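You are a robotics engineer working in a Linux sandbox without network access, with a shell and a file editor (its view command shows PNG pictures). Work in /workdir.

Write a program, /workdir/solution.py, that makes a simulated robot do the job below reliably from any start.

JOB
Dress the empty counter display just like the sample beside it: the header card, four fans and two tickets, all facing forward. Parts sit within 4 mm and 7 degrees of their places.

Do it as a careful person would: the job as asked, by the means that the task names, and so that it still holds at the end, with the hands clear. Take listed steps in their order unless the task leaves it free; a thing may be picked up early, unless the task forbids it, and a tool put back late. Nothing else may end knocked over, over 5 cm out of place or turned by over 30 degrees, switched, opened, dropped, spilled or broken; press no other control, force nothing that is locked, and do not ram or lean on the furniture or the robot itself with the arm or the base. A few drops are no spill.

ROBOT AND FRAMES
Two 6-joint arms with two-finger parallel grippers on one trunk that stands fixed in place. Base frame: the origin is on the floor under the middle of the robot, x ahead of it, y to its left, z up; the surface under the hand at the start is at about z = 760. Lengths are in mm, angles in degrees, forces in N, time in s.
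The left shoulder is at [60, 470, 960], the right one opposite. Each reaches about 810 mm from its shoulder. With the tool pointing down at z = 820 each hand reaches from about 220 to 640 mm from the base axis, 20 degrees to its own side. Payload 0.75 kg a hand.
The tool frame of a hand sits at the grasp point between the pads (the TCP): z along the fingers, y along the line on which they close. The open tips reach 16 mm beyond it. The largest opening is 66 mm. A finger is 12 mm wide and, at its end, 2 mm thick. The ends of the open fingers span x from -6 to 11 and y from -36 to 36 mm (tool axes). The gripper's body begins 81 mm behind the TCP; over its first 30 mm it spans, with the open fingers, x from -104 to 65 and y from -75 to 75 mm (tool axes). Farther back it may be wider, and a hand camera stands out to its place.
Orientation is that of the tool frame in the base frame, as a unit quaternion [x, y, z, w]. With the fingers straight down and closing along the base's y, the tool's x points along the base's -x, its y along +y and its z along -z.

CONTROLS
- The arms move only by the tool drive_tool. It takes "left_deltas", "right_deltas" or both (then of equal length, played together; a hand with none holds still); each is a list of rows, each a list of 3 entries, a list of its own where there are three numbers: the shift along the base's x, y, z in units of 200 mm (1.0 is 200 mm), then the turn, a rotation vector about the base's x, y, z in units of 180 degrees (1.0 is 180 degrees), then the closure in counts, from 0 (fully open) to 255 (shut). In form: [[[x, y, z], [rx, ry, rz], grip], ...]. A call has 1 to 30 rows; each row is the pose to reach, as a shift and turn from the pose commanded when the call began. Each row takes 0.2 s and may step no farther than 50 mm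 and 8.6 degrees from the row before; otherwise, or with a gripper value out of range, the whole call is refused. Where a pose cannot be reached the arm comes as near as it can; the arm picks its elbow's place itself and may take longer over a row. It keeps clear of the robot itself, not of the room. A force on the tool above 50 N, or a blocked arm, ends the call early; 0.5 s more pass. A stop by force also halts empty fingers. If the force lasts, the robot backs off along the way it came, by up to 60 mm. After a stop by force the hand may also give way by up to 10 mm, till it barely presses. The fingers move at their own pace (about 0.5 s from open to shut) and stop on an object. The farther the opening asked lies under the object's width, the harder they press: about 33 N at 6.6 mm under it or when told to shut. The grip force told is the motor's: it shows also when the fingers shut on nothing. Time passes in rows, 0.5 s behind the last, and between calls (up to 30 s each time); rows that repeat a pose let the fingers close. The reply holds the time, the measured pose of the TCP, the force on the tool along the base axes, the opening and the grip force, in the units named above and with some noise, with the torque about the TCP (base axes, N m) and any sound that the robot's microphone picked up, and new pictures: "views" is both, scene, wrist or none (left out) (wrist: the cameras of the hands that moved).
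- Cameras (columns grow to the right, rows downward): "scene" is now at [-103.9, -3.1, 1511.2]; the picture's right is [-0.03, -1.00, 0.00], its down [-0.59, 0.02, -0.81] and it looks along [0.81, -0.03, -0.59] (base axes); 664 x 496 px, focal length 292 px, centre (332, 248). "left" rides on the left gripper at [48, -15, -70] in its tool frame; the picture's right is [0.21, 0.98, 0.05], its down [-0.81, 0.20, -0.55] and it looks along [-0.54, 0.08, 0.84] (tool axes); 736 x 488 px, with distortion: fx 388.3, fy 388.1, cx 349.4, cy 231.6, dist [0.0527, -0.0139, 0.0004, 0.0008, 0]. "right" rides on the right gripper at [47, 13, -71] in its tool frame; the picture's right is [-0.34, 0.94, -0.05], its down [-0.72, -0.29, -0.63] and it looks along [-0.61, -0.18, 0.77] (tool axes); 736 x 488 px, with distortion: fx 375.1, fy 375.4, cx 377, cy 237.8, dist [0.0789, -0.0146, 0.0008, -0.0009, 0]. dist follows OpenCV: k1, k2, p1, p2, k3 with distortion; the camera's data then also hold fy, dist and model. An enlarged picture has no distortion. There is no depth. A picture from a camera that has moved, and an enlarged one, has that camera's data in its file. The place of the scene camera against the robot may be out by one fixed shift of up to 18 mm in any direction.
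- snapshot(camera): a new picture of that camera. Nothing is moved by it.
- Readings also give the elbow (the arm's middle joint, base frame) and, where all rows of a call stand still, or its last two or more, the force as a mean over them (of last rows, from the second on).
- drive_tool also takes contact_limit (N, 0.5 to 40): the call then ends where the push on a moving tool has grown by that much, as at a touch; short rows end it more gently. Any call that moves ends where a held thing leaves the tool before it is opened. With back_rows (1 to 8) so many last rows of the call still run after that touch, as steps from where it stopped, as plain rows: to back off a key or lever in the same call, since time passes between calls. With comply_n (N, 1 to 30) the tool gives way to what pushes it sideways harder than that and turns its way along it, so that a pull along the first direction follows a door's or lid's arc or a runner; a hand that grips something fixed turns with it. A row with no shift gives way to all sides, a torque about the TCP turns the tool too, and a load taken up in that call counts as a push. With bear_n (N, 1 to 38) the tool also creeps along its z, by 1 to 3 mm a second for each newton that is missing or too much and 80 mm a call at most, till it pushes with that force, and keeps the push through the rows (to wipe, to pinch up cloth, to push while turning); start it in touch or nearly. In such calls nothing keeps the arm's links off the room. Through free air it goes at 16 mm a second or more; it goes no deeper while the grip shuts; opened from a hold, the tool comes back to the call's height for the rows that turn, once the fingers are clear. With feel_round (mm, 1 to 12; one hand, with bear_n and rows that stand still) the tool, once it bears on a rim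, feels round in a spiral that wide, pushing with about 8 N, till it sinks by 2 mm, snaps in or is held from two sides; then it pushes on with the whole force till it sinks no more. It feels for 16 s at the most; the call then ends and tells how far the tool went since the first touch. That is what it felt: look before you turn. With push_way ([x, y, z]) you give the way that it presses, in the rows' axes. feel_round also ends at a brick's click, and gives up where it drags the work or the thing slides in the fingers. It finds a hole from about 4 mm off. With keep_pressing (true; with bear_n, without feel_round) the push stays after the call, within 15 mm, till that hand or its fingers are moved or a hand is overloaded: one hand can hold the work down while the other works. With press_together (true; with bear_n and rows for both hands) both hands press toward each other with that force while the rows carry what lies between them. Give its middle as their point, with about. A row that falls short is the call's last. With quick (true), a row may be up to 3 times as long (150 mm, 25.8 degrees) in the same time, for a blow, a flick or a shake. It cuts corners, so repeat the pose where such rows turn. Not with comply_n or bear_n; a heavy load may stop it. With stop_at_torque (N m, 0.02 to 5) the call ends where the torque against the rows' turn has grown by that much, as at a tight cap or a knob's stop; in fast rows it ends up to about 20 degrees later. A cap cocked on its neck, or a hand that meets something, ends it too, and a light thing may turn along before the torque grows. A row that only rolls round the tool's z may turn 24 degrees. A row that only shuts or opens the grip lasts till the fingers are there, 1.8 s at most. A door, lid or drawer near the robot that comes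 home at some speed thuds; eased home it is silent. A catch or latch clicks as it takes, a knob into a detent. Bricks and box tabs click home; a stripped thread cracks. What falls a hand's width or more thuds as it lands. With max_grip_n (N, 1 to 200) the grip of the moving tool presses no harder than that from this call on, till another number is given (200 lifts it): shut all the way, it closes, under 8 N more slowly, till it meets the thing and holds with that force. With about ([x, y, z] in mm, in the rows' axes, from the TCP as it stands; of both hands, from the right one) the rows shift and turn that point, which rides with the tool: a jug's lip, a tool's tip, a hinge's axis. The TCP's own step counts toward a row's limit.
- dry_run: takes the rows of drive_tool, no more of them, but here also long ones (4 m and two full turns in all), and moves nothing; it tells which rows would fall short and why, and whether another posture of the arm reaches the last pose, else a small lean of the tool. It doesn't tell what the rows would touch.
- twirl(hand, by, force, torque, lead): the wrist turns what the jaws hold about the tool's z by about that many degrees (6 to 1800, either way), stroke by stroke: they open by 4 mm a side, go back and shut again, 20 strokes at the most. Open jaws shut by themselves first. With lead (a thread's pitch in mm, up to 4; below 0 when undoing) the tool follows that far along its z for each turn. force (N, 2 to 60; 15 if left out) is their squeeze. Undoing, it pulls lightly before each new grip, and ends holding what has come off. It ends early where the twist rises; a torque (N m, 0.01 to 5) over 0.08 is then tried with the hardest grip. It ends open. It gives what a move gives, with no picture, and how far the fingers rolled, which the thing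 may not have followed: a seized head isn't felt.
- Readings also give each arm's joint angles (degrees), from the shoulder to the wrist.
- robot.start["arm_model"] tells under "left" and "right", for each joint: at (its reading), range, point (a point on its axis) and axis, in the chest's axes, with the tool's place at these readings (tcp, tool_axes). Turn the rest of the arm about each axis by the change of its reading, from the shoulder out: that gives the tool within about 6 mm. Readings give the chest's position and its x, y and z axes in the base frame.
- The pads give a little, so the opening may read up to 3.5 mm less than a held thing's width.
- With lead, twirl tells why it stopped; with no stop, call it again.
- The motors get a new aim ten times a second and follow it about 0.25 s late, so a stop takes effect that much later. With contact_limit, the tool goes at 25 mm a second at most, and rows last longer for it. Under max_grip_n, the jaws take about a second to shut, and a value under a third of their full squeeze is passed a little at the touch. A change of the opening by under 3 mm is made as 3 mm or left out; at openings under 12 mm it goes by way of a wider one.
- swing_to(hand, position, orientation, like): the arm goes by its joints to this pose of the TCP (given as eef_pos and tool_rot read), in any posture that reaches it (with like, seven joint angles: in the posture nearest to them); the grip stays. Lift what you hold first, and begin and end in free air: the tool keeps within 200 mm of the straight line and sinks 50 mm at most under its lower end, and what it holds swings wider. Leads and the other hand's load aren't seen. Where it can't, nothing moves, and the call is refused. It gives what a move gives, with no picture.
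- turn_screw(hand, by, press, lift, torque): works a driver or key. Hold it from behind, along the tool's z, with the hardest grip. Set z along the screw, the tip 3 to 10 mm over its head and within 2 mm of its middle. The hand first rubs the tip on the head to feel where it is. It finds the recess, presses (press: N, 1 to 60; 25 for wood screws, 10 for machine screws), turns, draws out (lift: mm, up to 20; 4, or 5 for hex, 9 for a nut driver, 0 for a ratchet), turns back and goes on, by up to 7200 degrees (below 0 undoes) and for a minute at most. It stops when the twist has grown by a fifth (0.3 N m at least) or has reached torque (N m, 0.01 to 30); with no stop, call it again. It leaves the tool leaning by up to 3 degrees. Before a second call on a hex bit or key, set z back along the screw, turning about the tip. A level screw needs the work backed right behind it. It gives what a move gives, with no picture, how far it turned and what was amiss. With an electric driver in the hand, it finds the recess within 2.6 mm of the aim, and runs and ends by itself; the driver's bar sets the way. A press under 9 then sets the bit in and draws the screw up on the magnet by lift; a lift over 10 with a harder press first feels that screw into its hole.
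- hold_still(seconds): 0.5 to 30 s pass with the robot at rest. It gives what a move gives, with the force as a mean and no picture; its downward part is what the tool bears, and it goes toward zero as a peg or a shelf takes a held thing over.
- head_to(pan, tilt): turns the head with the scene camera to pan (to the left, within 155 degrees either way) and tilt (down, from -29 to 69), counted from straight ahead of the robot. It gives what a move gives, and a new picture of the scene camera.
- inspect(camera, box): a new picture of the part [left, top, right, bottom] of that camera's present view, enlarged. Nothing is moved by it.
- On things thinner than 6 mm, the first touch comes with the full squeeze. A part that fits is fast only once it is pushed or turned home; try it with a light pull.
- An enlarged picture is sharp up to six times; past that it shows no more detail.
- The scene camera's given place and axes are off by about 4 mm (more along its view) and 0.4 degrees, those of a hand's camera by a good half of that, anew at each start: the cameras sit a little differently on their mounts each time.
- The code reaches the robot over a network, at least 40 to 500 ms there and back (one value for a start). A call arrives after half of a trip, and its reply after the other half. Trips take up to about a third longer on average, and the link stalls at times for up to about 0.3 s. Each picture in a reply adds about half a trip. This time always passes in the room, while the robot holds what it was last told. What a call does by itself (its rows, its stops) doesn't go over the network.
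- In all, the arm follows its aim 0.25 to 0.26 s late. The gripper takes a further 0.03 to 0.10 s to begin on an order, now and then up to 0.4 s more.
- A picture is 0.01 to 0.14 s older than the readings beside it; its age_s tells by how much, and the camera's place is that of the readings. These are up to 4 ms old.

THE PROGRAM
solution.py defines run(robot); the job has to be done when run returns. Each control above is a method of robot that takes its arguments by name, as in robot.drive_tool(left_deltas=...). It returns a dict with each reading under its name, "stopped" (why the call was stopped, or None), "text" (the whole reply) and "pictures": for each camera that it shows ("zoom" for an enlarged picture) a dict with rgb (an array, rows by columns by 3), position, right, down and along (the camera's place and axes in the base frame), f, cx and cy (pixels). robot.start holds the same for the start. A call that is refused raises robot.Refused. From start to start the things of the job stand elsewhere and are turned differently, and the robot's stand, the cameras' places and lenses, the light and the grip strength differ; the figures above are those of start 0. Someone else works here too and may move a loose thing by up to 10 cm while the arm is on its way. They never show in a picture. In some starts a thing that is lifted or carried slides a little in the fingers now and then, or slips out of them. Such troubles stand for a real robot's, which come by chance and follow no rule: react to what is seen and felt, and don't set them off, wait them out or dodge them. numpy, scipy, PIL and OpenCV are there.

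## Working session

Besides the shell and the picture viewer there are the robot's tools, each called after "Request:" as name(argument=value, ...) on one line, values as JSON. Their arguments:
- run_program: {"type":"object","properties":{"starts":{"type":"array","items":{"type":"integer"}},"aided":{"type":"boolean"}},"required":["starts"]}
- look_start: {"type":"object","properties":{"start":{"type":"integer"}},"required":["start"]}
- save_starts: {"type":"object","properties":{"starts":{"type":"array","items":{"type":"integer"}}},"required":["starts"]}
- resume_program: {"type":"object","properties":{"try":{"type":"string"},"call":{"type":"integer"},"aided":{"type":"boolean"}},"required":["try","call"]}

Start 0 reads:
clock: 0.0
left_eef_pos: [445.4, 344.1, 1005.7]
left_tool_rot: [0.001, 1.0, 0.002, -0.005]
left_ft_force: [-0.6, 0.7, -0.7]
left_wrist_torque: [-0.01, 0.01, 0.03]
left_grip_width: 66.0
left_gripper_force: 0.0
left_joint angles: [18.1, 9.9, 0.0, 87.7, 0.0, 83.1, 17.9]
left_elbow: [165.0, 436.0, 1244.9]
right_eef_pos: [342.1, -90.3, 1035.4]
right_tool_rot: [0.0, 1.0, -0.005, -0.006]
right_ft_force: [0.5, 0.8, 0.9]
right_wrist_torque: [-0.01, -0.02, 0.03]
right_grip_width: 66.0
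right_gripper_force: 0.2
right_joint angles: [53.3, 24.2, 0.0, 60.9, 0.2, 95.8, 53.3]
right_elbow: [166.0, -328.1, 1209.2]
chest position: [-0.1, 0.1, 959.9]
chest axes: [[1.0, -0.0003, 0.0], [0.0003, 1.0, 0.0], [0.0, 0.0, 1.0]]
head pan, tilt: [-1.8, 35.9]
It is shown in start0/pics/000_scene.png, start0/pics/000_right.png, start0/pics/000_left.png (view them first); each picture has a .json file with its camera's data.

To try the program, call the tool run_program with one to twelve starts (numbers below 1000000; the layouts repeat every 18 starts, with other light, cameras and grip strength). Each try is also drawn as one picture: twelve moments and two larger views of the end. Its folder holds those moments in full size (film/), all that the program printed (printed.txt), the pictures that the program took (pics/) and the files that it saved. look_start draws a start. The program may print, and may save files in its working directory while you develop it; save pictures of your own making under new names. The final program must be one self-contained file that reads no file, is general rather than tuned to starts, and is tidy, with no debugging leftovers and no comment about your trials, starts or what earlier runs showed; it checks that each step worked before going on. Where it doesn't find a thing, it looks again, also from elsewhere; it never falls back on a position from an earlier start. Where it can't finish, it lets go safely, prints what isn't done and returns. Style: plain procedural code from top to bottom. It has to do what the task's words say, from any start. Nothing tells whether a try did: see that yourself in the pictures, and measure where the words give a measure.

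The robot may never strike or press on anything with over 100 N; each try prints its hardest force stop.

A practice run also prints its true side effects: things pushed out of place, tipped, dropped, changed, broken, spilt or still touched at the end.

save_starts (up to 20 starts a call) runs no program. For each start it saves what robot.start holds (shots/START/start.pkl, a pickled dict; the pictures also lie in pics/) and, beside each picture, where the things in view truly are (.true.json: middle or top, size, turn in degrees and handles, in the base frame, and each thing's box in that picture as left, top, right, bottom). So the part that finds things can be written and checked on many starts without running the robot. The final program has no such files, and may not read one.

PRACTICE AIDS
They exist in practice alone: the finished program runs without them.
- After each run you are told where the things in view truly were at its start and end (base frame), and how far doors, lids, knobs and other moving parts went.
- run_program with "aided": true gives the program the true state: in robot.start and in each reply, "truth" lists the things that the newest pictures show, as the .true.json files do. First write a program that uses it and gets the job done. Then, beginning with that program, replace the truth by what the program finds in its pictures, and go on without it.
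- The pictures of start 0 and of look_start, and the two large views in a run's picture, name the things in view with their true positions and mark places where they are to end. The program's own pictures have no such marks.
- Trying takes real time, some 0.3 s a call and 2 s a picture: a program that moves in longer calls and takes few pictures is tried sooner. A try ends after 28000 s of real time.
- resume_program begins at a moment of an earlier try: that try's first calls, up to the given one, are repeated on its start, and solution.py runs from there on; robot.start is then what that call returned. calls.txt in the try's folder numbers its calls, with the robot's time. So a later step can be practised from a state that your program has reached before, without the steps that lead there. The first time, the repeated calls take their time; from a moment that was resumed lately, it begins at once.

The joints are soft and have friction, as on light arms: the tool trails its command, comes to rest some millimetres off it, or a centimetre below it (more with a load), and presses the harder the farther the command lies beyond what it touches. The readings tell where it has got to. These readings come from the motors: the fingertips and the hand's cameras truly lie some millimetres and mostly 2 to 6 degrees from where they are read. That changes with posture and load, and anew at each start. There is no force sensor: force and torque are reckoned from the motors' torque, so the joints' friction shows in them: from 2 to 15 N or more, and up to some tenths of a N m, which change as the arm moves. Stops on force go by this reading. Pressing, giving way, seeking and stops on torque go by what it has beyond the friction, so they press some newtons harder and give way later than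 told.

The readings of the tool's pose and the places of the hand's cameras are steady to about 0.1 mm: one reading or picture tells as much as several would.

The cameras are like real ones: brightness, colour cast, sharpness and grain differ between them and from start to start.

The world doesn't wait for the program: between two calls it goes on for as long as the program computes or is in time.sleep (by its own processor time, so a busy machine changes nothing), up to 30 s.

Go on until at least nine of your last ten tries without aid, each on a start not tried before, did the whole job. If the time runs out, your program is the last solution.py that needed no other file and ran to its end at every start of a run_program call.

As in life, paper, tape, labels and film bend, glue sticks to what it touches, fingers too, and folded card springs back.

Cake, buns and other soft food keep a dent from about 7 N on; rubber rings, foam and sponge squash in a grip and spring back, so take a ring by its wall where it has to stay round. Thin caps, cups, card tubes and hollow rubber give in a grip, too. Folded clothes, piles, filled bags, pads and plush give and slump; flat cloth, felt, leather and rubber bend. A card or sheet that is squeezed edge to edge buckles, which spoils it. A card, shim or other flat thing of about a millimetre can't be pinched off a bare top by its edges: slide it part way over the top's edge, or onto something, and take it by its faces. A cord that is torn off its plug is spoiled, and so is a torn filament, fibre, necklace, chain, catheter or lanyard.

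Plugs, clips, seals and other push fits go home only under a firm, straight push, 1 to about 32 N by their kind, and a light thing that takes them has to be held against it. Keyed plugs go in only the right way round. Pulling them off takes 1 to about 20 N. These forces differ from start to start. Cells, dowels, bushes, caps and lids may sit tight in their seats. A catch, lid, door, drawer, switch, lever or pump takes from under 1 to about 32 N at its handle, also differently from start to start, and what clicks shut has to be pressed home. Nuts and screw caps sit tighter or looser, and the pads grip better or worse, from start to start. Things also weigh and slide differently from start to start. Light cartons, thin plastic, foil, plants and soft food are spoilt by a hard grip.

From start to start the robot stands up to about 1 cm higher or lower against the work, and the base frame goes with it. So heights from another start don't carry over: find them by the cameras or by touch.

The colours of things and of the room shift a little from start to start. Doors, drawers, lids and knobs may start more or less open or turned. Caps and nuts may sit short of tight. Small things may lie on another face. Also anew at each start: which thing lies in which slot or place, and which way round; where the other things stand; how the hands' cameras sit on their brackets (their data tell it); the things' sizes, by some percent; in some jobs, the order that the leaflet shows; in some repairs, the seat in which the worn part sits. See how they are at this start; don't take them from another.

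```bash
cd /workdir && ls -laR . | head -50 && cat start0/pics/*.json
```

```text
.:
total 16
drwxr-xr-x  4 agent agent 4096 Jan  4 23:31 .
drwxr-xr-x 22 root  root  4096 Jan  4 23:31 ..
drwxr-xr-x  2 agent agent 4096 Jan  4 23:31 pics
drwxr-xr-x  3 agent agent 4096 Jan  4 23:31 start0

./pics:
total 8
drwxr-xr-x 2 agent agent 4096 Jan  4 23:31 .
drwxr-xr-x 4 agent agent 4096 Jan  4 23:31 ..

./start0:
total 12
drwxr-xr-x 3 agent agent 4096 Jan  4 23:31 .
drwxr-xr-x 4 agent agent 4096 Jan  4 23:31 ..
drwxr-xr-x 2 agent agent 4096 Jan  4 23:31 pics

./start0/pics:
total 1428
drwxr-xr-x 2 agent agent   4096 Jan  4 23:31 .
drwxr-xr-x 3 agent agent   4096 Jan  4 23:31 ..
-rw-r--r-- 1 agent agent    275 Jan  1  1970 000_left.json
-rw-r--r-- 1 agent agent 452283 Jan  1  1970 000_left.png
-rw-r--r-- 1 agent agent    275 Jan  1  1970 000_right.json
-rw-r--r-- 1 agent agent 447974 Jan  1  1970 000_right.png
-rw-r--r-- 1 agent agent    197 Jan  1  1970 000_scene.json
-rw-r--r-- 1 agent agent 532842 Jan  1  1970 000_scene.png
{"position": [397.3, 329.9, 1077.5], "right": [-0.2093, 0.9768, -0.0444], "down": [0.8172, 0.1997, 0.5407], "along": [0.5371, 0.0769, -0.8401], "f": 388.3, "cx": 349.4, "cy": 231.6, "fy": 388.1, "dist": [0.0527, -0.0139, 0.0004, 0.0008, 0], "model": "radial", "age_s": 0.036}{"position": [295.6, -77.6, 1106.5], "right": [0.3388, 0.9402, 0.036], "down": [0.7232, -0.2847, 0.6292], "along": [0.6019, -0.1871, -0.7764], "f": 375.1, "cx": 377.0, "cy": 237.8, "fy": 375.4, "dist": [0.0789, -0.0146, 0.0008, -0.0009, 0], "model": "radial", "age_s": 0.029}{"position": [-103.9, -3.1, 1511.2], "right": [-0.0311, -0.9995, 0.0], "down": [-0.5863, 0.0182, -0.8099], "along": [0.8095, -0.0252, -0.5866], "f": 292.0, "cx": 332.0, "cy": 248.0, "age_s": 0.053}
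```

View /workdir/start0/pics/000_scene.png

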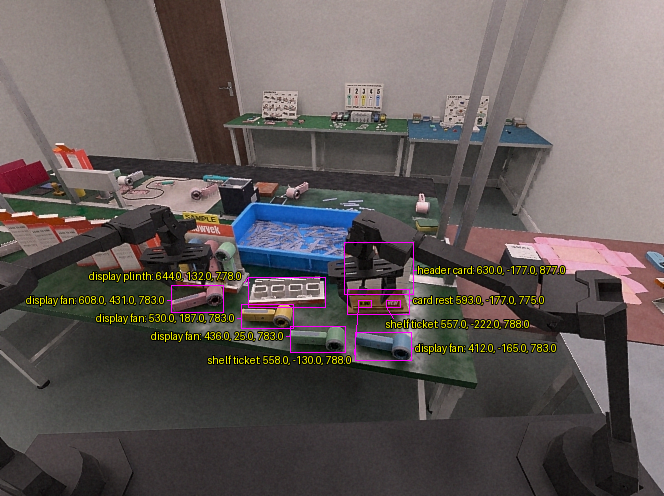

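View /workdir/start0/pics/000_right.png

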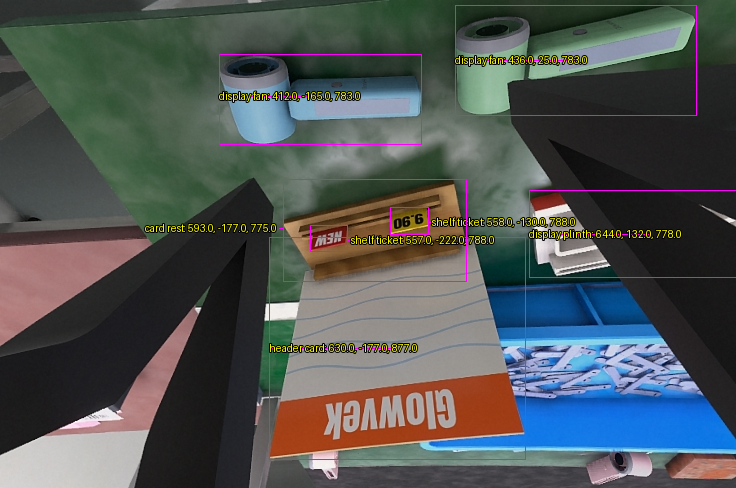

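View /workdir/start0/pics/000_left.png

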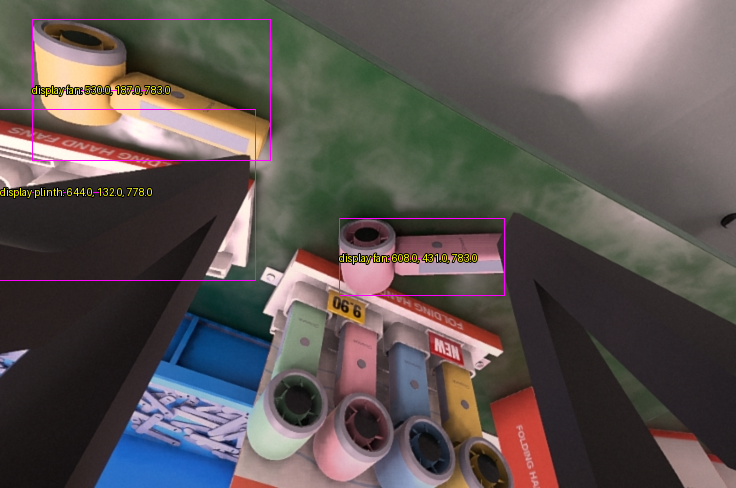

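Request:
save_starts(starts=[0,1,2,3,4,5,6,7,8,9,10,11,12,13,14,15,16,17])

```text
shots/0: start.pkl, pics/000_scene.true.json, pics/000_right.true.json, pics/000_left.true.json
shots/1: start.pkl, pics/000_scene.true.json, pics/000_right.true.json, pics/000_left.true.json
shots/2: start.pkl, pics/000_scene.true.json, pics/000_right.true.json, pics/000_left.true.json
shots/3: start.pkl, pics/000_scene.true.json, pics/000_right.true.json, pics/000_left.true.json
shots/4: start.pkl, pics/000_scene.true.json, pics/000_right.true.json, pics/000_left.true.json
shots/5: start.pkl, pics/000_scene.true.json, pics/000_right.true.json, pics/000_left.true.json
shots/6: start.pkl, pics/000_scene.true.json, pics/000_right.true.json, pics/000_left.true.json
shots/7: start.pkl, pics/000_scene.true.json, pics/000_right.true.json, pics/000_left.true.json
shots/8: start.pkl, pics/000_scene.true.json, pics/000_right.true.json, pics/000_left.true.json
shots/9: start.pkl, pics/000_scene.true.json, pics/000_right.true.json, pics/000_left.true.json
shots/10: start.pkl, pics/000_scene.true.json, pics/000_right.true.json, pics/000_left.true.json
shots/11: start.pkl, pics/000_scene.true.json, pics/000_right.true.json, pics/000_left.true.json
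shots/12: start.pkl, pics/000_scene.true.json, pics/000_right.true.json, pics/000_left.true.json
shots/13: start.pkl, pics/000_scene.true.json, pics/000_right.true.json, pics/000_left.true.json
shots/14: start.pkl, pics/000_scene.true.json, pics/000_right.true.json, pics/000_left.true.json
shots/15: start.pkl, pics/000_scene.true.json, pics/000_right.true.json, pics/000_left.true.json
shots/16: start.pkl, pics/000_scene.true.json, pics/000_right.true.json, pics/000_left.true.json
shots/17: start.pkl, pics/000_scene.true.json, pics/000_right.true.json, pics/000_left.true.json
```

Request:
look_start(start=1)

```text
clock: 0.0
left_eef_pos: [391.3, 265.6, 1032.9]
left_tool_rot: [0.001, 1.0, 0.003, -0.004]
left_ft_force: [-0.5, 0.5, -0.8]
left_wrist_torque: [-0.03, 0.01, -0.02]
left_grip_width: 65.9
left_gripper_force: 0.1
left_joint angles: [31.6, 6.2, 0.0, 87.4, 0.0, 87.0, 31.6]
left_elbow: [138.2, 422.0, 1252.0]
right_eef_pos: [403.3, -108.9, 967.2]
right_tool_rot: [-0.001, 1.0, -0.005, -0.004]
right_ft_force: [0.9, 1.5, 0.7]
right_wrist_torque: [-0.02, -0.01, 0.02]
right_grip_width: 65.9
right_gripper_force: 0.0
right_joint angles: [46.5, 30.1, 0.0, 64.2, 0.0, 86.5, 46.3]
right_elbow: [199.0, -323.8, 1190.0]
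chest position: [0.0, -0.1, 960.1]
chest axes: [[1.0, -0.0003, 0.0], [0.0003, 1.0, 0.0], [0.0, 0.0, 1.0]]
head pan, tilt: [20.4, 58.6]
pictures: runs/002_start1/pics/000_scene.png, runs/002_start1/pics/000_right.png, runs/002_start1/pics/000_left.png
```

```bash
cd /workdir && cat shots/0/pics/000_scene.true.json; echo; cat shots/1/pics/000_scene.true.json; echo; python3 -c "
import pickle
d=pickle.load(open('shots/0/start.pkl','rb'))
for k,v in d.items():
    if k!='pictures': print(k,':',v)
for k,v in d['pictures'].items():
    print(k,{a:(b if a!='rgb' else b.shape) for a,b in v.items()})
"; nproc; free -g; python3 -c "import cv2,scipy,numpy;print(cv2.__version__,scipy.__version__,numpy.__version__)"; pip list 2>/dev/null
```

```text
{"time_s": 0.0, "things": [{"name": "display plinth", "centre": [644.0, 132.0, 778.0], "size": [259.0, 102.0, 37.0], "yaw": -88.0, "tilt": 0, "foot_top_z": [760.0, 797.0], "box": [248, 277, 325, 307]}, {"name": "header card", "centre": [630.0, -177.0, 877.0], "size": [222.0, 4.0, 217.0], "yaw": -91.0, "tilt": 1, "foot_top_z": [769.0, 986.0], "box": [344, 242, 413, 294]}, {"name": "display fan", "centre": [530.0, 187.0, 783.0], "size": [52.0, 57.0, 160.0], "yaw": -97.0, "tilt": 87, "foot_top_z": [752.0, 813.0], "box": [241, 304, 293, 328]}, {"name": "display fan", "centre": [412.0, -165.0, 783.0], "size": [52.0, 57.0, 160.0], "yaw": -107.0, "tilt": 87, "foot_top_z": [752.0, 813.0], "box": [355, 332, 411, 360]}, {"name": "display fan", "centre": [608.0, 431.0, 783.0], "size": [52.0, 57.0, 160.0], "yaw": -73.0, "tilt": 87, "foot_top_z": [752.0, 813.0], "box": [171, 285, 223, 312]}, {"name": "display fan", "centre": [436.0, 25.0, 783.0], "size": [52.0, 57.0, 160.0], "yaw": -98.0, "tilt": 87, "foot_top_z": [752.0, 813.0], "box": [290, 326, 345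, 352]}, {"name": "shelf ticket", "centre": [557.0, -222.0, 788.0], "size": [42.0, 2.0, 39.0], "yaw": -91.0, "tilt": 0, "foot_top_z": [769.0, 808.0], "box": [386, 300, 400, 307]}, {"name": "shelf ticket", "centre": [558.0, -130.0, 788.0], "size": [42.0, 2.0, 39.0], "yaw": -91.0, "tilt": 0, "foot_top_z": [769.0, 808.0], "box": [358, 300, 371, 307]}, {"name": "card rest", "centre": [593.0, -177.0, 775.0], "size": [203.0, 102.0, 31.0], "yaw": -91.0, "tilt": 0, "foot_top_z": [760.0, 791.0], "box": [347, 289, 409, 314]}]}
{"time_s": 0.0, "things": [{"name": "display plinth", "centre": [469.0, 183.0, 772.0], "size": [278.0, 110.0, 40.0], "yaw": -67.0, "tilt": 0, "foot_top_z": [752.0, 792.0], "box": [309, 177, 398, 212]}, {"name": "header card", "centre": [582.0, -82.0, 879.0], "size": [238.0, 4.0, 233.0], "yaw": -86.0, "tilt": 1, "foot_top_z": [762.0, 995.0], "box": [404, 121, 518, 202]}, {"name": "display fan", "centre": [430.0, -140.0, 777.0], "size": [56.0, 61.0, 172.0], "yaw": -85.0, "tilt": 87, "foot_top_z": [744.0, 810.0], "box": [422, 219, 485, 248]}, {"name": "display fan", "centre": [331.0, 47.0, 777.0], "size": [56.0, 61.0, 172.0], "yaw": -68.0, "tilt": 87, "foot_top_z": [744.0, 810.0], "box": [352, 224, 415, 251]}, {"name": "display fan", "centre": [279.0, 482.0, 777.0], "size": [56.0, 61.0, 172.0], "yaw": -66.0, "tilt": 87, "foot_top_z": [744.0, 810.0], "box": [211, 197, 269, 222]}, {"name": "display fan", "centre": [307.0, 268.0, 777.0], "size": [56.0, 61.0, 172.0], "yaw": -87.0, "tilt": 87, "foot_top_z": [744.0, 810.0], "box": [280, 212, 338, 241]}, {"name": "shelf ticket", "centre": [507.0, -136.0, 783.0], "size": [45.0, 2.0, 42.0], "yaw": -86.0, "tilt": 0, "foot_top_z": [762.0, 804.0], "box": [447, 204, 466, 214]}, {"name": "shelf ticket", "centre": [501.0, -37.0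, 783.0], "size": [45.0, 2.0, 42.0], "yaw": -86.0, "tilt": 0, "foot_top_z": [762.0, 804.0], "box": [415, 197, 432, 207]}, {"name": "card rest", "centre": [542.0, -84.0, 769.0], "size": [218.0, 109.0, 34.0], "yaw": -86.0, "tilt": 0, "foot_top_z": [752.0, 786.0], "box": [401, 183, 474, 223]}, {"name": "trim strip", "centre": [658.0, 236.0, 767.0], "size": [85.0, 14.0, 2.0], "yaw": 125.0, "tilt": 20, "foot_top_z": [760.0, 775.0]}, {"name": "trim strip", "centre": [662.0, 307.0, 766.0], "size": [85.0, 14.0, 2.0], "yaw": 135.0, "tilt": 4, "foot_top_z": [762.0, 770.0]}, {"name": "trim strip", "centre": [653.0, 373.0, 767.0], "size": [85.0, 14.0, 2.0], "yaw": 90.0, "tilt": 10, "foot_top_z": [759.0, 775.0]}, {"name": "trim strip", "centre": [626.0, 429.0, 770.0], "size": [85.0, 14.0, 2.0], "yaw": 133.0, "tilt": 12, "foot_top_z": [762.0, 778.0]}, {"name": "trim strip", "centre": [682.0, 186.0, 769.0], "size": [85.0, 14.0, 2.0], "yaw": 120.0, "tilt": 19, "foot_top_z": [764.0, 774.0]}, {"name": "trim strip", "centre": [687.0, 276.0, 763.0], "size": [85.0, 14.0, 2.0], "yaw": 132.0, "tilt": 0, "foot_top_z": [762.0, 765.0]}, {"name": "trim strip", "centre": [682.0, 357.0, 770.0], "size": [85.0, 14.0, 2.0], "yaw": 96.0, "tilt": 15, "foot_top_z": [763.0, 777.0], "box": [315, 138, 337, 145]}]}
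stopped : None
text : clock: 0.0
left_eef_pos: [445.4, 344.1, 1005.7]
left_tool_rot: [0.001, 1.0, 0.002, -0.005]
left_ft_force: [-0.6, 0.7, -0.7]
left_wrist_torque: [-0.01, 0.01, 0.03]
left_grip_width: 66.0
left_gripper_force: 0.0
left_joint angles: [18.1, 9.9, 0.0, 87.7, 0.0, 83.1, 17.9]
left_elbow: [165.0, 436.0, 1244.9]
right_eef_pos: [342.1, -90.3, 1035.4]
right_tool_rot: [0.0, 1.0, -0.005, -0.006]
right_ft_force: [0.5, 0.8, 0.9]
right_wrist_torque: [-0.01, -0.02, 0.03]
right_grip_width: 66.0
right_gripper_force: 0.2
right_joint angles: [53.3, 24.2, 0.0, 60.9, 0.2, 95.8, 53.3]
right_elbow: [166.0, -328.1, 1209.2]
chest position: [-0.1, 0.1, 959.9]
chest axes: [[1.0, -0.0003, 0.0], [0.0003, 1.0, 0.0], [0.0, 0.0, 1.0]]
head pan, tilt: [-1.8, 35.9]
clock : 0.0
left_eef_pos : [445.4, 344.1, 1005.7]
left_tool_rot : [0.001, 1.0, 0.002, -0.005]
left_ft_force : [-0.6, 0.7, -0.7]
left_wrist_torque : [-0.01, 0.01, 0.03]
left_grip_width : 66.0
left_gripper_force : 0.0
left_joint angles : [18.1, 9.9, 0.0, 87.7, 0.0, 83.1, 17.9]
left_elbow : [165.0, 436.0, 1244.9]
right_eef_pos : [342.1, -90.3, 1035.4]
right_tool_rot : [0.0, 1.0, -0.005, -0.006]
right_ft_force : [0.5, 0.8, 0.9]
right_wrist_torque : [-0.01, -0.02, 0.03]
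right_grip_width : 66.0
right_gripper_force : 0.2
right_joint angles : [53.3, 24.2, 0.0, 60.9, 0.2, 95.8, 53.3]
right_elbow : [166.0, -328.1, 1209.2]
chest position : [-0.1, 0.1, 959.9]
chest axes : [[1.0, -0.0003, 0.0], [0.0003, 1.0, 0.0], [0.0, 0.0, 1.0]]
head pan, tilt : [-1.8, 35.9]
arm_model : {'left': {'at': [18.08, 9.92, 0.0, 87.74, 0.02, 83.06, 17.92], 'range': [[-175.0, 175.0], [-104.0, 70.0], [0.0, 0.0], [2.0, 178.0], [-175.0, 175.0], [-105.0, 126.0], [-175.0, 175.0]], 'point': [[60.0, 470.0, -48.1], [60.0, 470.0, 0.0], [60.0, 470.0, 0.0], [164.9, 435.8, 285.3], [353.3, 374.2, 258.6], [447.5, 343.5, 245.3], [446.3, 343.9, 140.5]], 'axis': [[0.0, 0.0, -1.0], [0.3104, 0.9506, 0.0], [0.0, 0.0, 0.0], [0.3104, 0.9506, 0.0], [-0.9421, 0.3076, 0.1334], [0.3103, 0.9506, -0.0003], [0.0121, -0.0036, 0.9999]], 'slides': [False, False, False, False, False, False, False], 'tcp': [445.2, 344.2, 45.5], 'tool_axes': [[-0.9999, 0.0019, 0.0113], [0.002, 1.0, 0.0036], [-0.0113, 0.0036, -0.9999]]}, 'right': {'at': [53.33, 24.19, 0.0, 60.91, 0.2, 95.81, 53.29], 'range': [[-175.0, 175.0], [-104.0, 70.0], [0.0, 0.0], [2.0, 178.0], [-175.0, 175.0], [-105.0, 126.0], [-175.0, 175.0]], 'point': [[60.0, -470.0, -48.0], [60.0, -470.0, 0.0], [60.0, -470.0, 0.0], [165.8, -327.8, 249.3], [284.8, -168.0, 266.4], [344.3, -88.1, 274.9], [343.1, -89.2, 170.2]], 'axis': [[0.0, 0.0, 1.0], [-0.8021, 0.5972, 0.0], [0.0, 0.0, 0.0], [-0.8021, 0.5972, 0.0], [0.595, 0.7992, 0.0855], [-0.8023, 0.5969, 0.0035], [-0.0122, -0.0105, -0.9999]], 'slides': [False, False, False, False, False, False, False], 'tcp': [342.0, -90.2, 75.2], 'tool_axes': [[-0.9999, -0.0002, 0.0114], [-0.0004, 0.9999, -0.0105], [-0.0114, -0.0105, -0.9999]]}}
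scene {'position': array([-103.9,   -3.1, 1511.2]), 'right': array([-0.0311, -0.9995,  0.    ]), 'down': array([-0.5863,  0.0182, -0.8099]), 'along': array([ 0.8095, -0.0252, -0.5866]), 'f': 292.0, 'cx': 332.0, 'cy': 248.0, 'age_s': 0.053, 'rgb': (496, 664, 3)}
right {'position': array([ 295.6,  -77.6, 1106.5]), 'right': array([0.3388, 0.9402, 0.036 ]), 'down': array([ 0.7232, -0.2847,  0.6292]), 'along': array([ 0.6019, -0.1871, -0.7764]), 'f': 375.1, 'cx': 377.0, 'cy': 237.8, 'fy': 375.4, 'dist': array([ 0.0789, -0.0146,  0.0008, -0.0009,  0.    ]), 'model': 'radial', 'age_s': 0.029, 'rgb': (488, 736, 3)}
left {'position': array([ 397.3,  329.9, 1077.5]), 'right': array([-0.2093,  0.9768, -0.0444]), 'down': array([0.8172, 0.1997, 0.5407]), 'along': array([ 0.5371,  0.0769, -0.8401]), 'f': 388.3, 'cx': 349.4, 'cy': 231.6, 'fy': 388.1, 'dist': array([ 0.0527, -0.0139,  0.0004,  0.0008,  0.    ]), 'model': 'radial', 'age_s': 0.036, 'rgb': (488, 736, 3)}
2
               total        used        free      shared  buff/cache   available
Mem:               3           0           3           0           0           3
Swap:              0           0           0
4.12.0 1.16.1 2.3.5
```

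View /workdir/runs/002_start1/pics/000_scene.png

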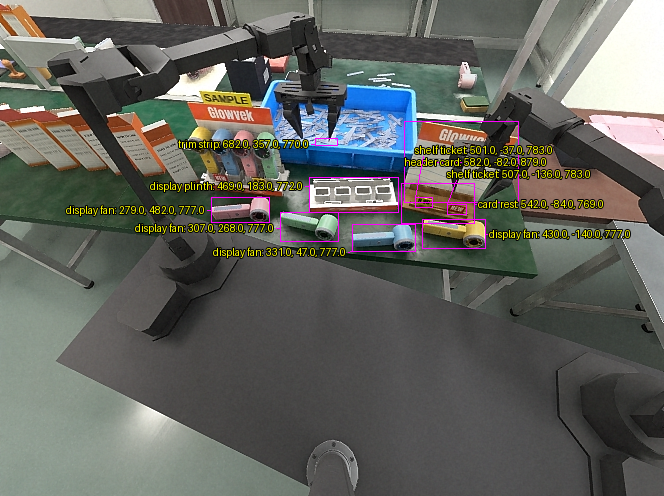

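View /workdir/runs/002_start1/pics/000_right.png

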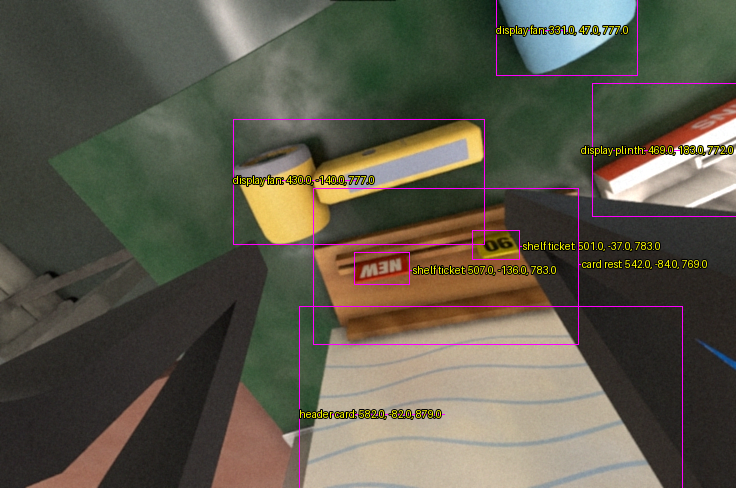

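View /workdir/runs/002_start1/pics/000_left.png

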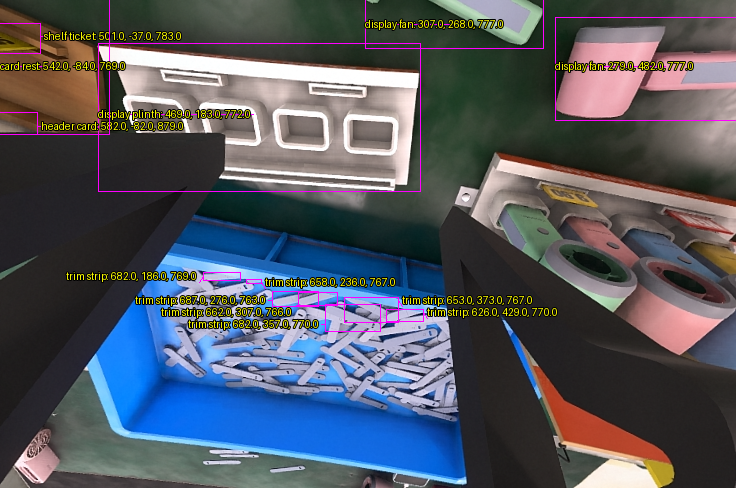

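```bash
cd /workdir && cat > tab.py <<'E'
import json,pickle
for s in range(18):
    d=pickle.load(open(f'shots/{s}/start.pkl','rb'))
    seen={}
    for c in ['scene','left','right']:
        for t in json.load(open(f'shots/{s}/pics/000_{c}.true.json'))['things']:
            seen[(t['name'],tuple(t['centre']))]=t
    print('==',s,d['head pan, tilt'],d['left_eef_pos'],d['right_eef_pos'],d['pictures']['scene']['position'],d['pictures']['scene']['f'],d['pictures']['scene']['rgb'].shape, d['chest position'])
    for k,t in sorted(seen.items()):
        if t['name']=='trim strip': continue
        print('  ',t['name'],t['centre'],t['size'],t['yaw'],t['tilt'],t['foot_top_z'], {a:b for a,b in t.items() if a not in('name','centre','size','yaw','tilt','foot_top_z','box')})
E
python3 tab.py
python3 -c "
from PIL import Image
for k in range(3):
    M=Image.new('RGB',(664*3,496*2))
    for i in range(6):
        M.paste(Image.open(f'shots/{k*6+i}/pics/000_scene.png'),(664*(i%3),496*(i//3)))
    M.save(f'pics/m{k}.png')
"
```

```text
== 0 [-1.8, 35.9] [445.4, 344.1, 1005.7] [342.1, -90.3, 1035.4] [-103.9   -3.1 1511.2] 292.0 (496, 664, 3) [-0.1, 0.1, 959.9]
   card rest [593.0, -177.0, 775.0] [203.0, 102.0, 31.0] -91.0 0 [760.0, 791.0] {}
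   display fan [412.0, -165.0, 783.0] [52.0, 57.0, 160.0] -107.0 87 [752.0, 813.0] {}
   display fan [436.0, 25.0, 783.0] [52.0, 57.0, 160.0] -98.0 87 [752.0, 813.0] {}
   display fan [530.0, 187.0, 783.0] [52.0, 57.0, 160.0] -97.0 87 [752.0, 813.0] {}
   display fan [608.0, 431.0, 783.0] [52.0, 57.0, 160.0] -73.0 87 [752.0, 813.0] {}
   display plinth [644.0, 132.0, 778.0] [259.0, 102.0, 37.0] -88.0 0 [760.0, 797.0] {}
   header card [630.0, -177.0, 877.0] [222.0, 4.0, 217.0] -91.0 1 [769.0, 986.0] {}
   shelf ticket [557.0, -222.0, 788.0] [42.0, 2.0, 39.0] -91.0 0 [769.0, 808.0] {}
   shelf ticket [558.0, -130.0, 788.0] [42.0, 2.0, 39.0] -91.0 0 [769.0, 808.0] {}
== 1 [20.4, 58.6] [391.3, 265.6, 1032.9] [403.3, -108.9, 967.2] [-133.6   27.3 1474.7] 278.8 (496, 664, 3) [0.0, -0.1, 960.1]
   card rest [542.0, -84.0, 769.0] [218.0, 109.0, 34.0] -86.0 0 [752.0, 786.0] {}
   display fan [279.0, 482.0, 777.0] [56.0, 61.0, 172.0] -66.0 87 [744.0, 810.0] {}
   display fan [307.0, 268.0, 777.0] [56.0, 61.0, 172.0] -87.0 87 [744.0, 810.0] {}
   display fan [331.0, 47.0, 777.0] [56.0, 61.0, 172.0] -68.0 87 [744.0, 810.0] {}
   display fan [430.0, -140.0, 777.0] [56.0, 61.0, 172.0] -85.0 87 [744.0, 810.0] {}
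   display plinth [469.0, 183.0, 772.0] [278.0, 110.0, 40.0] -67.0 0 [752.0, 792.0] {}
   header card [582.0, -82.0, 879.0] [238.0, 4.0, 233.0] -86.0 1 [762.0, 995.0] {}
   shelf ticket [501.0, -37.0, 783.0] [45.0, 2.0, 42.0] -86.0 0 [762.0, 804.0] {}
   shelf ticket [507.0, -136.0, 783.0] [45.0, 2.0, 42.0] -86.0 0 [762.0, 804.0] {}
== 2 [-5.1, 44.3] [289.8, 15.2, 1056.2] [319.5, -413.2, 1102.4] [-111.8   -8.4 1496.5] 330.3 (496, 664, 3) [0.1, -0.1, 959.9]
   card rest [509.0, -373.0, 784.0] [214.0, 107.0, 33.0] -99.0 0 [768.0, 801.0] {}
   display fan [314.0, -387.0, 792.0] [55.0, 60.0, 169.0] -99.0 87 [760.0, 824.0] {}
   display fan [357.0, -175.0, 792.0] [55.0, 60.0, 169.0] 107.0 87 [760.0, 824.0] {}
   display fan [391.0, 45.0, 792.0] [55.0, 60.0, 169.0] -100.0 87 [760.0, 824.0] {}
   display fan [413.0, 266.0, 792.0] [55.0, 60.0, 169.0] 73.0 87 [760.0, 824.0] {}
   display plinth [494.0, -72.0, 787.0] [272.0, 108.0, 39.0] -99.0 0 [768.0, 807.0] {}
   header card [548.0, -379.0, 892.0] [234.0, 4.0, 229.0] -99.0 1 [777.0, 1006.0] {}
   shelf ticket [465.0, -415.0, 798.0] [44.0, 2.0, 41.0] -99.0 0 [777.0, 818.0] {}
   shelf ticket [480.0, -319.0, 798.0] [44.0, 2.0, 41.0] -99.0 0 [777.0, 818.0] {}
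== 3 [0.0, 40.9] [273.7, 97.2, 1090.6] [398.1, -232.7, 1033.4] [-108.1   -0.  1502.4] 259.4 (496, 664, 3) [0.0, 0.2, 960.0]
   card rest [506.0, -351.0, 779.0] [234.0, 117.0, 36.0] -86.0 0 [761.0, 797.0] {}
   display fan [329.0, -142.0, 787.0] [60.0, 65.0, 184.0] -98.0 87 [752.0, 822.0] {}
   display fan [363.0, 316.0, 787.0] [60.0, 65.0, 184.0] -66.0 87 [752.0, 822.0] {}
   display fan [364.0, -352.0, 787.0] [60.0, 65.0, 184.0] 111.0 87 [752.0, 822.0] {}
   display fan [372.0, 77.0, 787.0] [60.0, 65.0, 184.0] 103.0 87 [752.0, 822.0] {}
   display plinth [477.0, -28.0, 782.0] [297.0, 117.0, 42.0] -103.0 0 [761.0, 803.0] {}
   header card [549.0, -349.0, 896.0] [255.0, 4.0, 250.0] -86.0 1 [771.0, 1021.0] {}
   shelf ticket [462.0, -301.0, 794.0] [48.0, 2.0, 45.0] -86.0 0 [771.0, 816.0] {}
   shelf ticket [469.0, -407.0, 794.0] [48.0, 2.0, 45.0] -86.0 0 [771.0, 816.0] {}
== 4 [6.8, 54.6] [265.9, 116.4, 1085.8] [273.5, -96.4, 1065.0] [-123.9   10.  1480.5] 310.1 (496, 664, 3) [-0.0, 0.2, 959.9]Traceback (most recent call last):
  File "/workdir/tab.py", line 11, in <module>
    print('  ',t['name'],t['centre'],t['size'],t['yaw'],t['tilt'],t['foot_top_z'], {a:b for a,b in t.items() if a not in('name','centre','size','yaw','tilt','foot_top_z','box')})
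                                     ~^^^^^^^^
KeyError: 'size'
```

View /workdir/pics/m0.png

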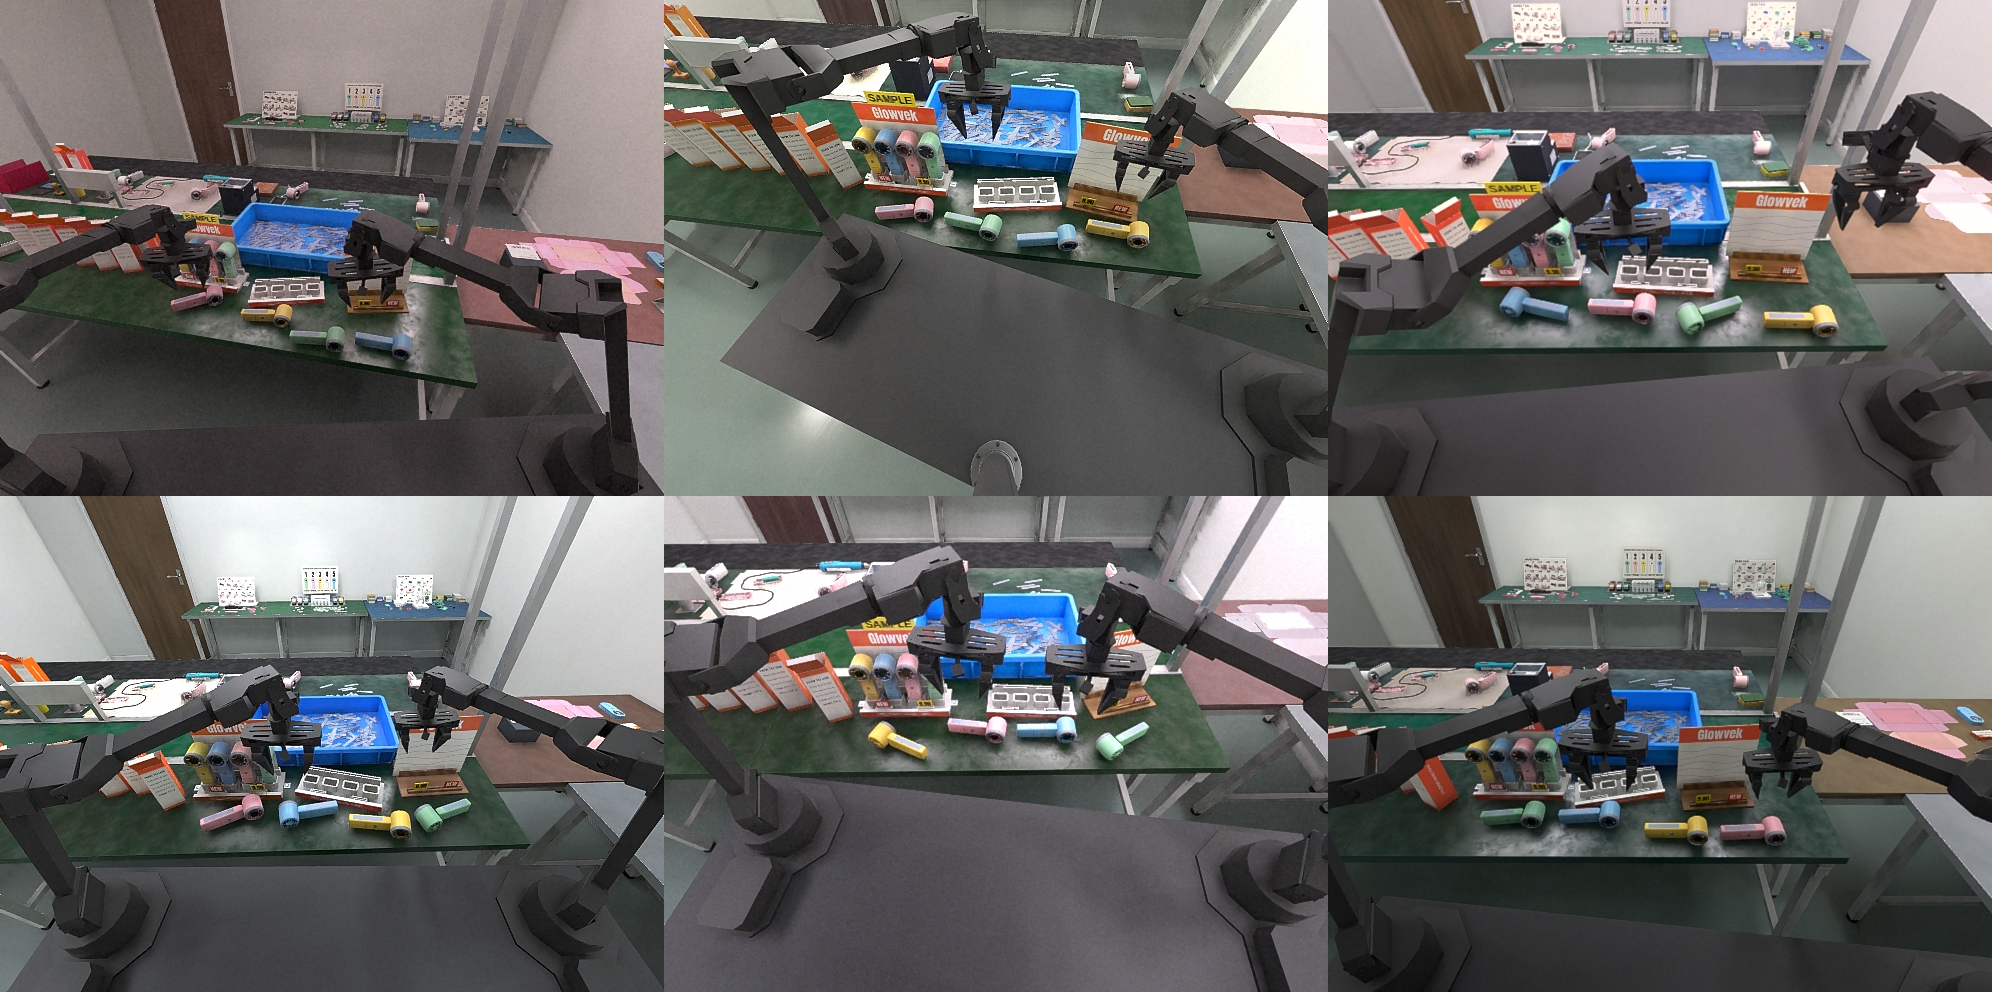

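```bash
cd /workdir && cat > tab.py <<'E'
import json,pickle
for s in range(18):
    d=pickle.load(open(f'shots/{s}/start.pkl','rb'))
    seen={}
    for c in ['scene','left','right']:
        for t in json.load(open(f'shots/{s}/pics/000_{c}.true.json'))['things']:
            seen[(t['name'],tuple(t['centre']))]=t
    o=f'== {s} '
    for k,t in sorted(seen.items()):
        if t['name'] in('trim strip','header card','shelf ticket'): continue
        if 'size' not in t: o+=' ?'+str(t); continue
        c=[int(v) for v in t['centre']]
        if t['name']=='display fan': o+=f" F{c[:2]}y{t['yaw']:.0f}" + (f"t{t['tilt']}" if t['tilt']!=87 else '')
        elif t['name']=='display plinth': o+=f" P{c[:2]}y{t['yaw']:.0f} L{t['size'][0]:.0f} z{t['foot_top_z'][0]:.0f}"
        elif t['name']=='card rest': o+=f" R{c[:2]}y{t['yaw']:.0f}"
        else: o+=' '+t['name']
    print(o)
E
python3 tab.py
```

```text
== 0  R[593, -177]y-91 F[412, -165]y-107 F[436, 25]y-98 F[530, 187]y-97 F[608, 431]y-73 P[644, 132]y-88 L259 z760
== 1  R[542, -84]y-86 F[279, 482]y-66 F[307, 268]y-87 F[331, 47]y-68 F[430, -140]y-85 P[469, 183]y-67 L278 z752
== 2  R[509, -373]y-99 F[314, -387]y-99 F[357, -175]y107 F[391, 45]y-100 F[413, 266]y73 P[494, -72]y-99 L272 z768
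== 3  R[506, -351]y-86 F[329, -142]y-98 F[363, 316]y-66 F[364, -352]y111 F[372, 77]y103 P[477, -28]y-103 L297 z761
== 4  ?{'name': 'carton flap', 'centre': [401.0, 530.0, 978.0], 'moves': 'turns', 'axis': [0.48, -0.88, 0.0], 'pivot': [418.0, 540.0, 950.0], 'now': 125.0, 'shut_open': [0.0, 150.0]} F[340, 333]y72 F[417, 128]y-94 F[427, -282]y128 F[432, -67]y-84 P[544, -19]y-85 L266 z759
== 5  R[591, -99]y-80 F[437, 12]y-87 F[440, 462]y-81 F[453, -187]y-84 F[464, 253]y-83 P[587, 196]y-72 L266 z765
== 6  R[531, -192]y-77 ?{'name': 'carton flap', 'centre': [436.0, 711.0, 988.0], 'moves': 'turns', 'axis': [0.49, -0.87, 0.0], 'pivot': [453.0, 721.0, 959.0], 'now': 125.0, 'shut_open': [0.0, 150.0]} F[301, 472]y-79 F[350, 26]y87 F[350, 256]y103 F[367, -183]y-88 P[516, 167]y-77 L288 z769
== 7  R[510, -155]y-98 F[370, -57]y-117 F[419, 227]y-91 F[508, 288]y-99 F[516, 480]y-67 P[607, 150]y-100 L270 z757
== 8  R[627, -200]y-89 F[426, 208]y-93 F[429, 421]y-107 F[435, -12]y-93 F[476, -229]y-82 P[560, 140]y-93 L299 z756
== 9  R[624, -331]y-90 F[468, 79]y84 F[488, -147]y-86 F[498, 283]y-94 F[501, -367]y104 P[612, -38]y-90 L297 z769
== 10  R[516, -140]y-80 F[310, 285]y-86 F[324, 511]y122 F[340, -107]y95 F[400, 88]y-99 P[514, 161]y-88 L283 z757
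== 11  R[522, -284]y-102 F[360, -55]y-96 F[381, -279]y-113 F[399, 369]y-75 F[413, 137]y-113 P[518, -5]y-92 L265 z753
== 12  R[481, -303]y-88 F[310, -281]y70 F[367, -94]y-113 F[390, 138]y81 F[448, 364]y-125 P[524, -4]y-104 L273 z767
== 13  R[528, -311]y-85 F[351, -305]y93 F[393, -92]y-92 F[427, 123]y-69 F[433, 343]y106 P[563, -16]y-94 L281 z759
== 14  F[447, -265]y93 F[474, -11]y-95 F[478, 204]y70 F[598, 426]y-91 P[631, 103]y-115 L268 z761
== 15  R[508, -240]y-89 F[344, -264]y-103 F[354, 7]y-92 F[374, 218]y-82 F[375, 431]y-93 P[535, 99]y-94 L294 z757
== 16  R[514, -281]y-80 ?{'name': 'carton flap', 'centre': [458.0, 476.0, 973.0], 'moves': 'turns', 'axis': [0.92, -0.39, 0.0], 'pivot': [465.0, 495.0, 944.0], 'now': 125.0, 'shut_open': [0.0, 150.0]} F[273, 272]y97 F[320, 88]y-62 F[385, -189]y97 F[390, -385]y-91 P[510, 15]y-72 L267 z754
== 17  R[504, -140]y-94 F[364, -126]y-84 F[367, 134]y-106 F[398, 363]y93 F[412, 568]y105 P[532, 227]y-89 L284 z753
```

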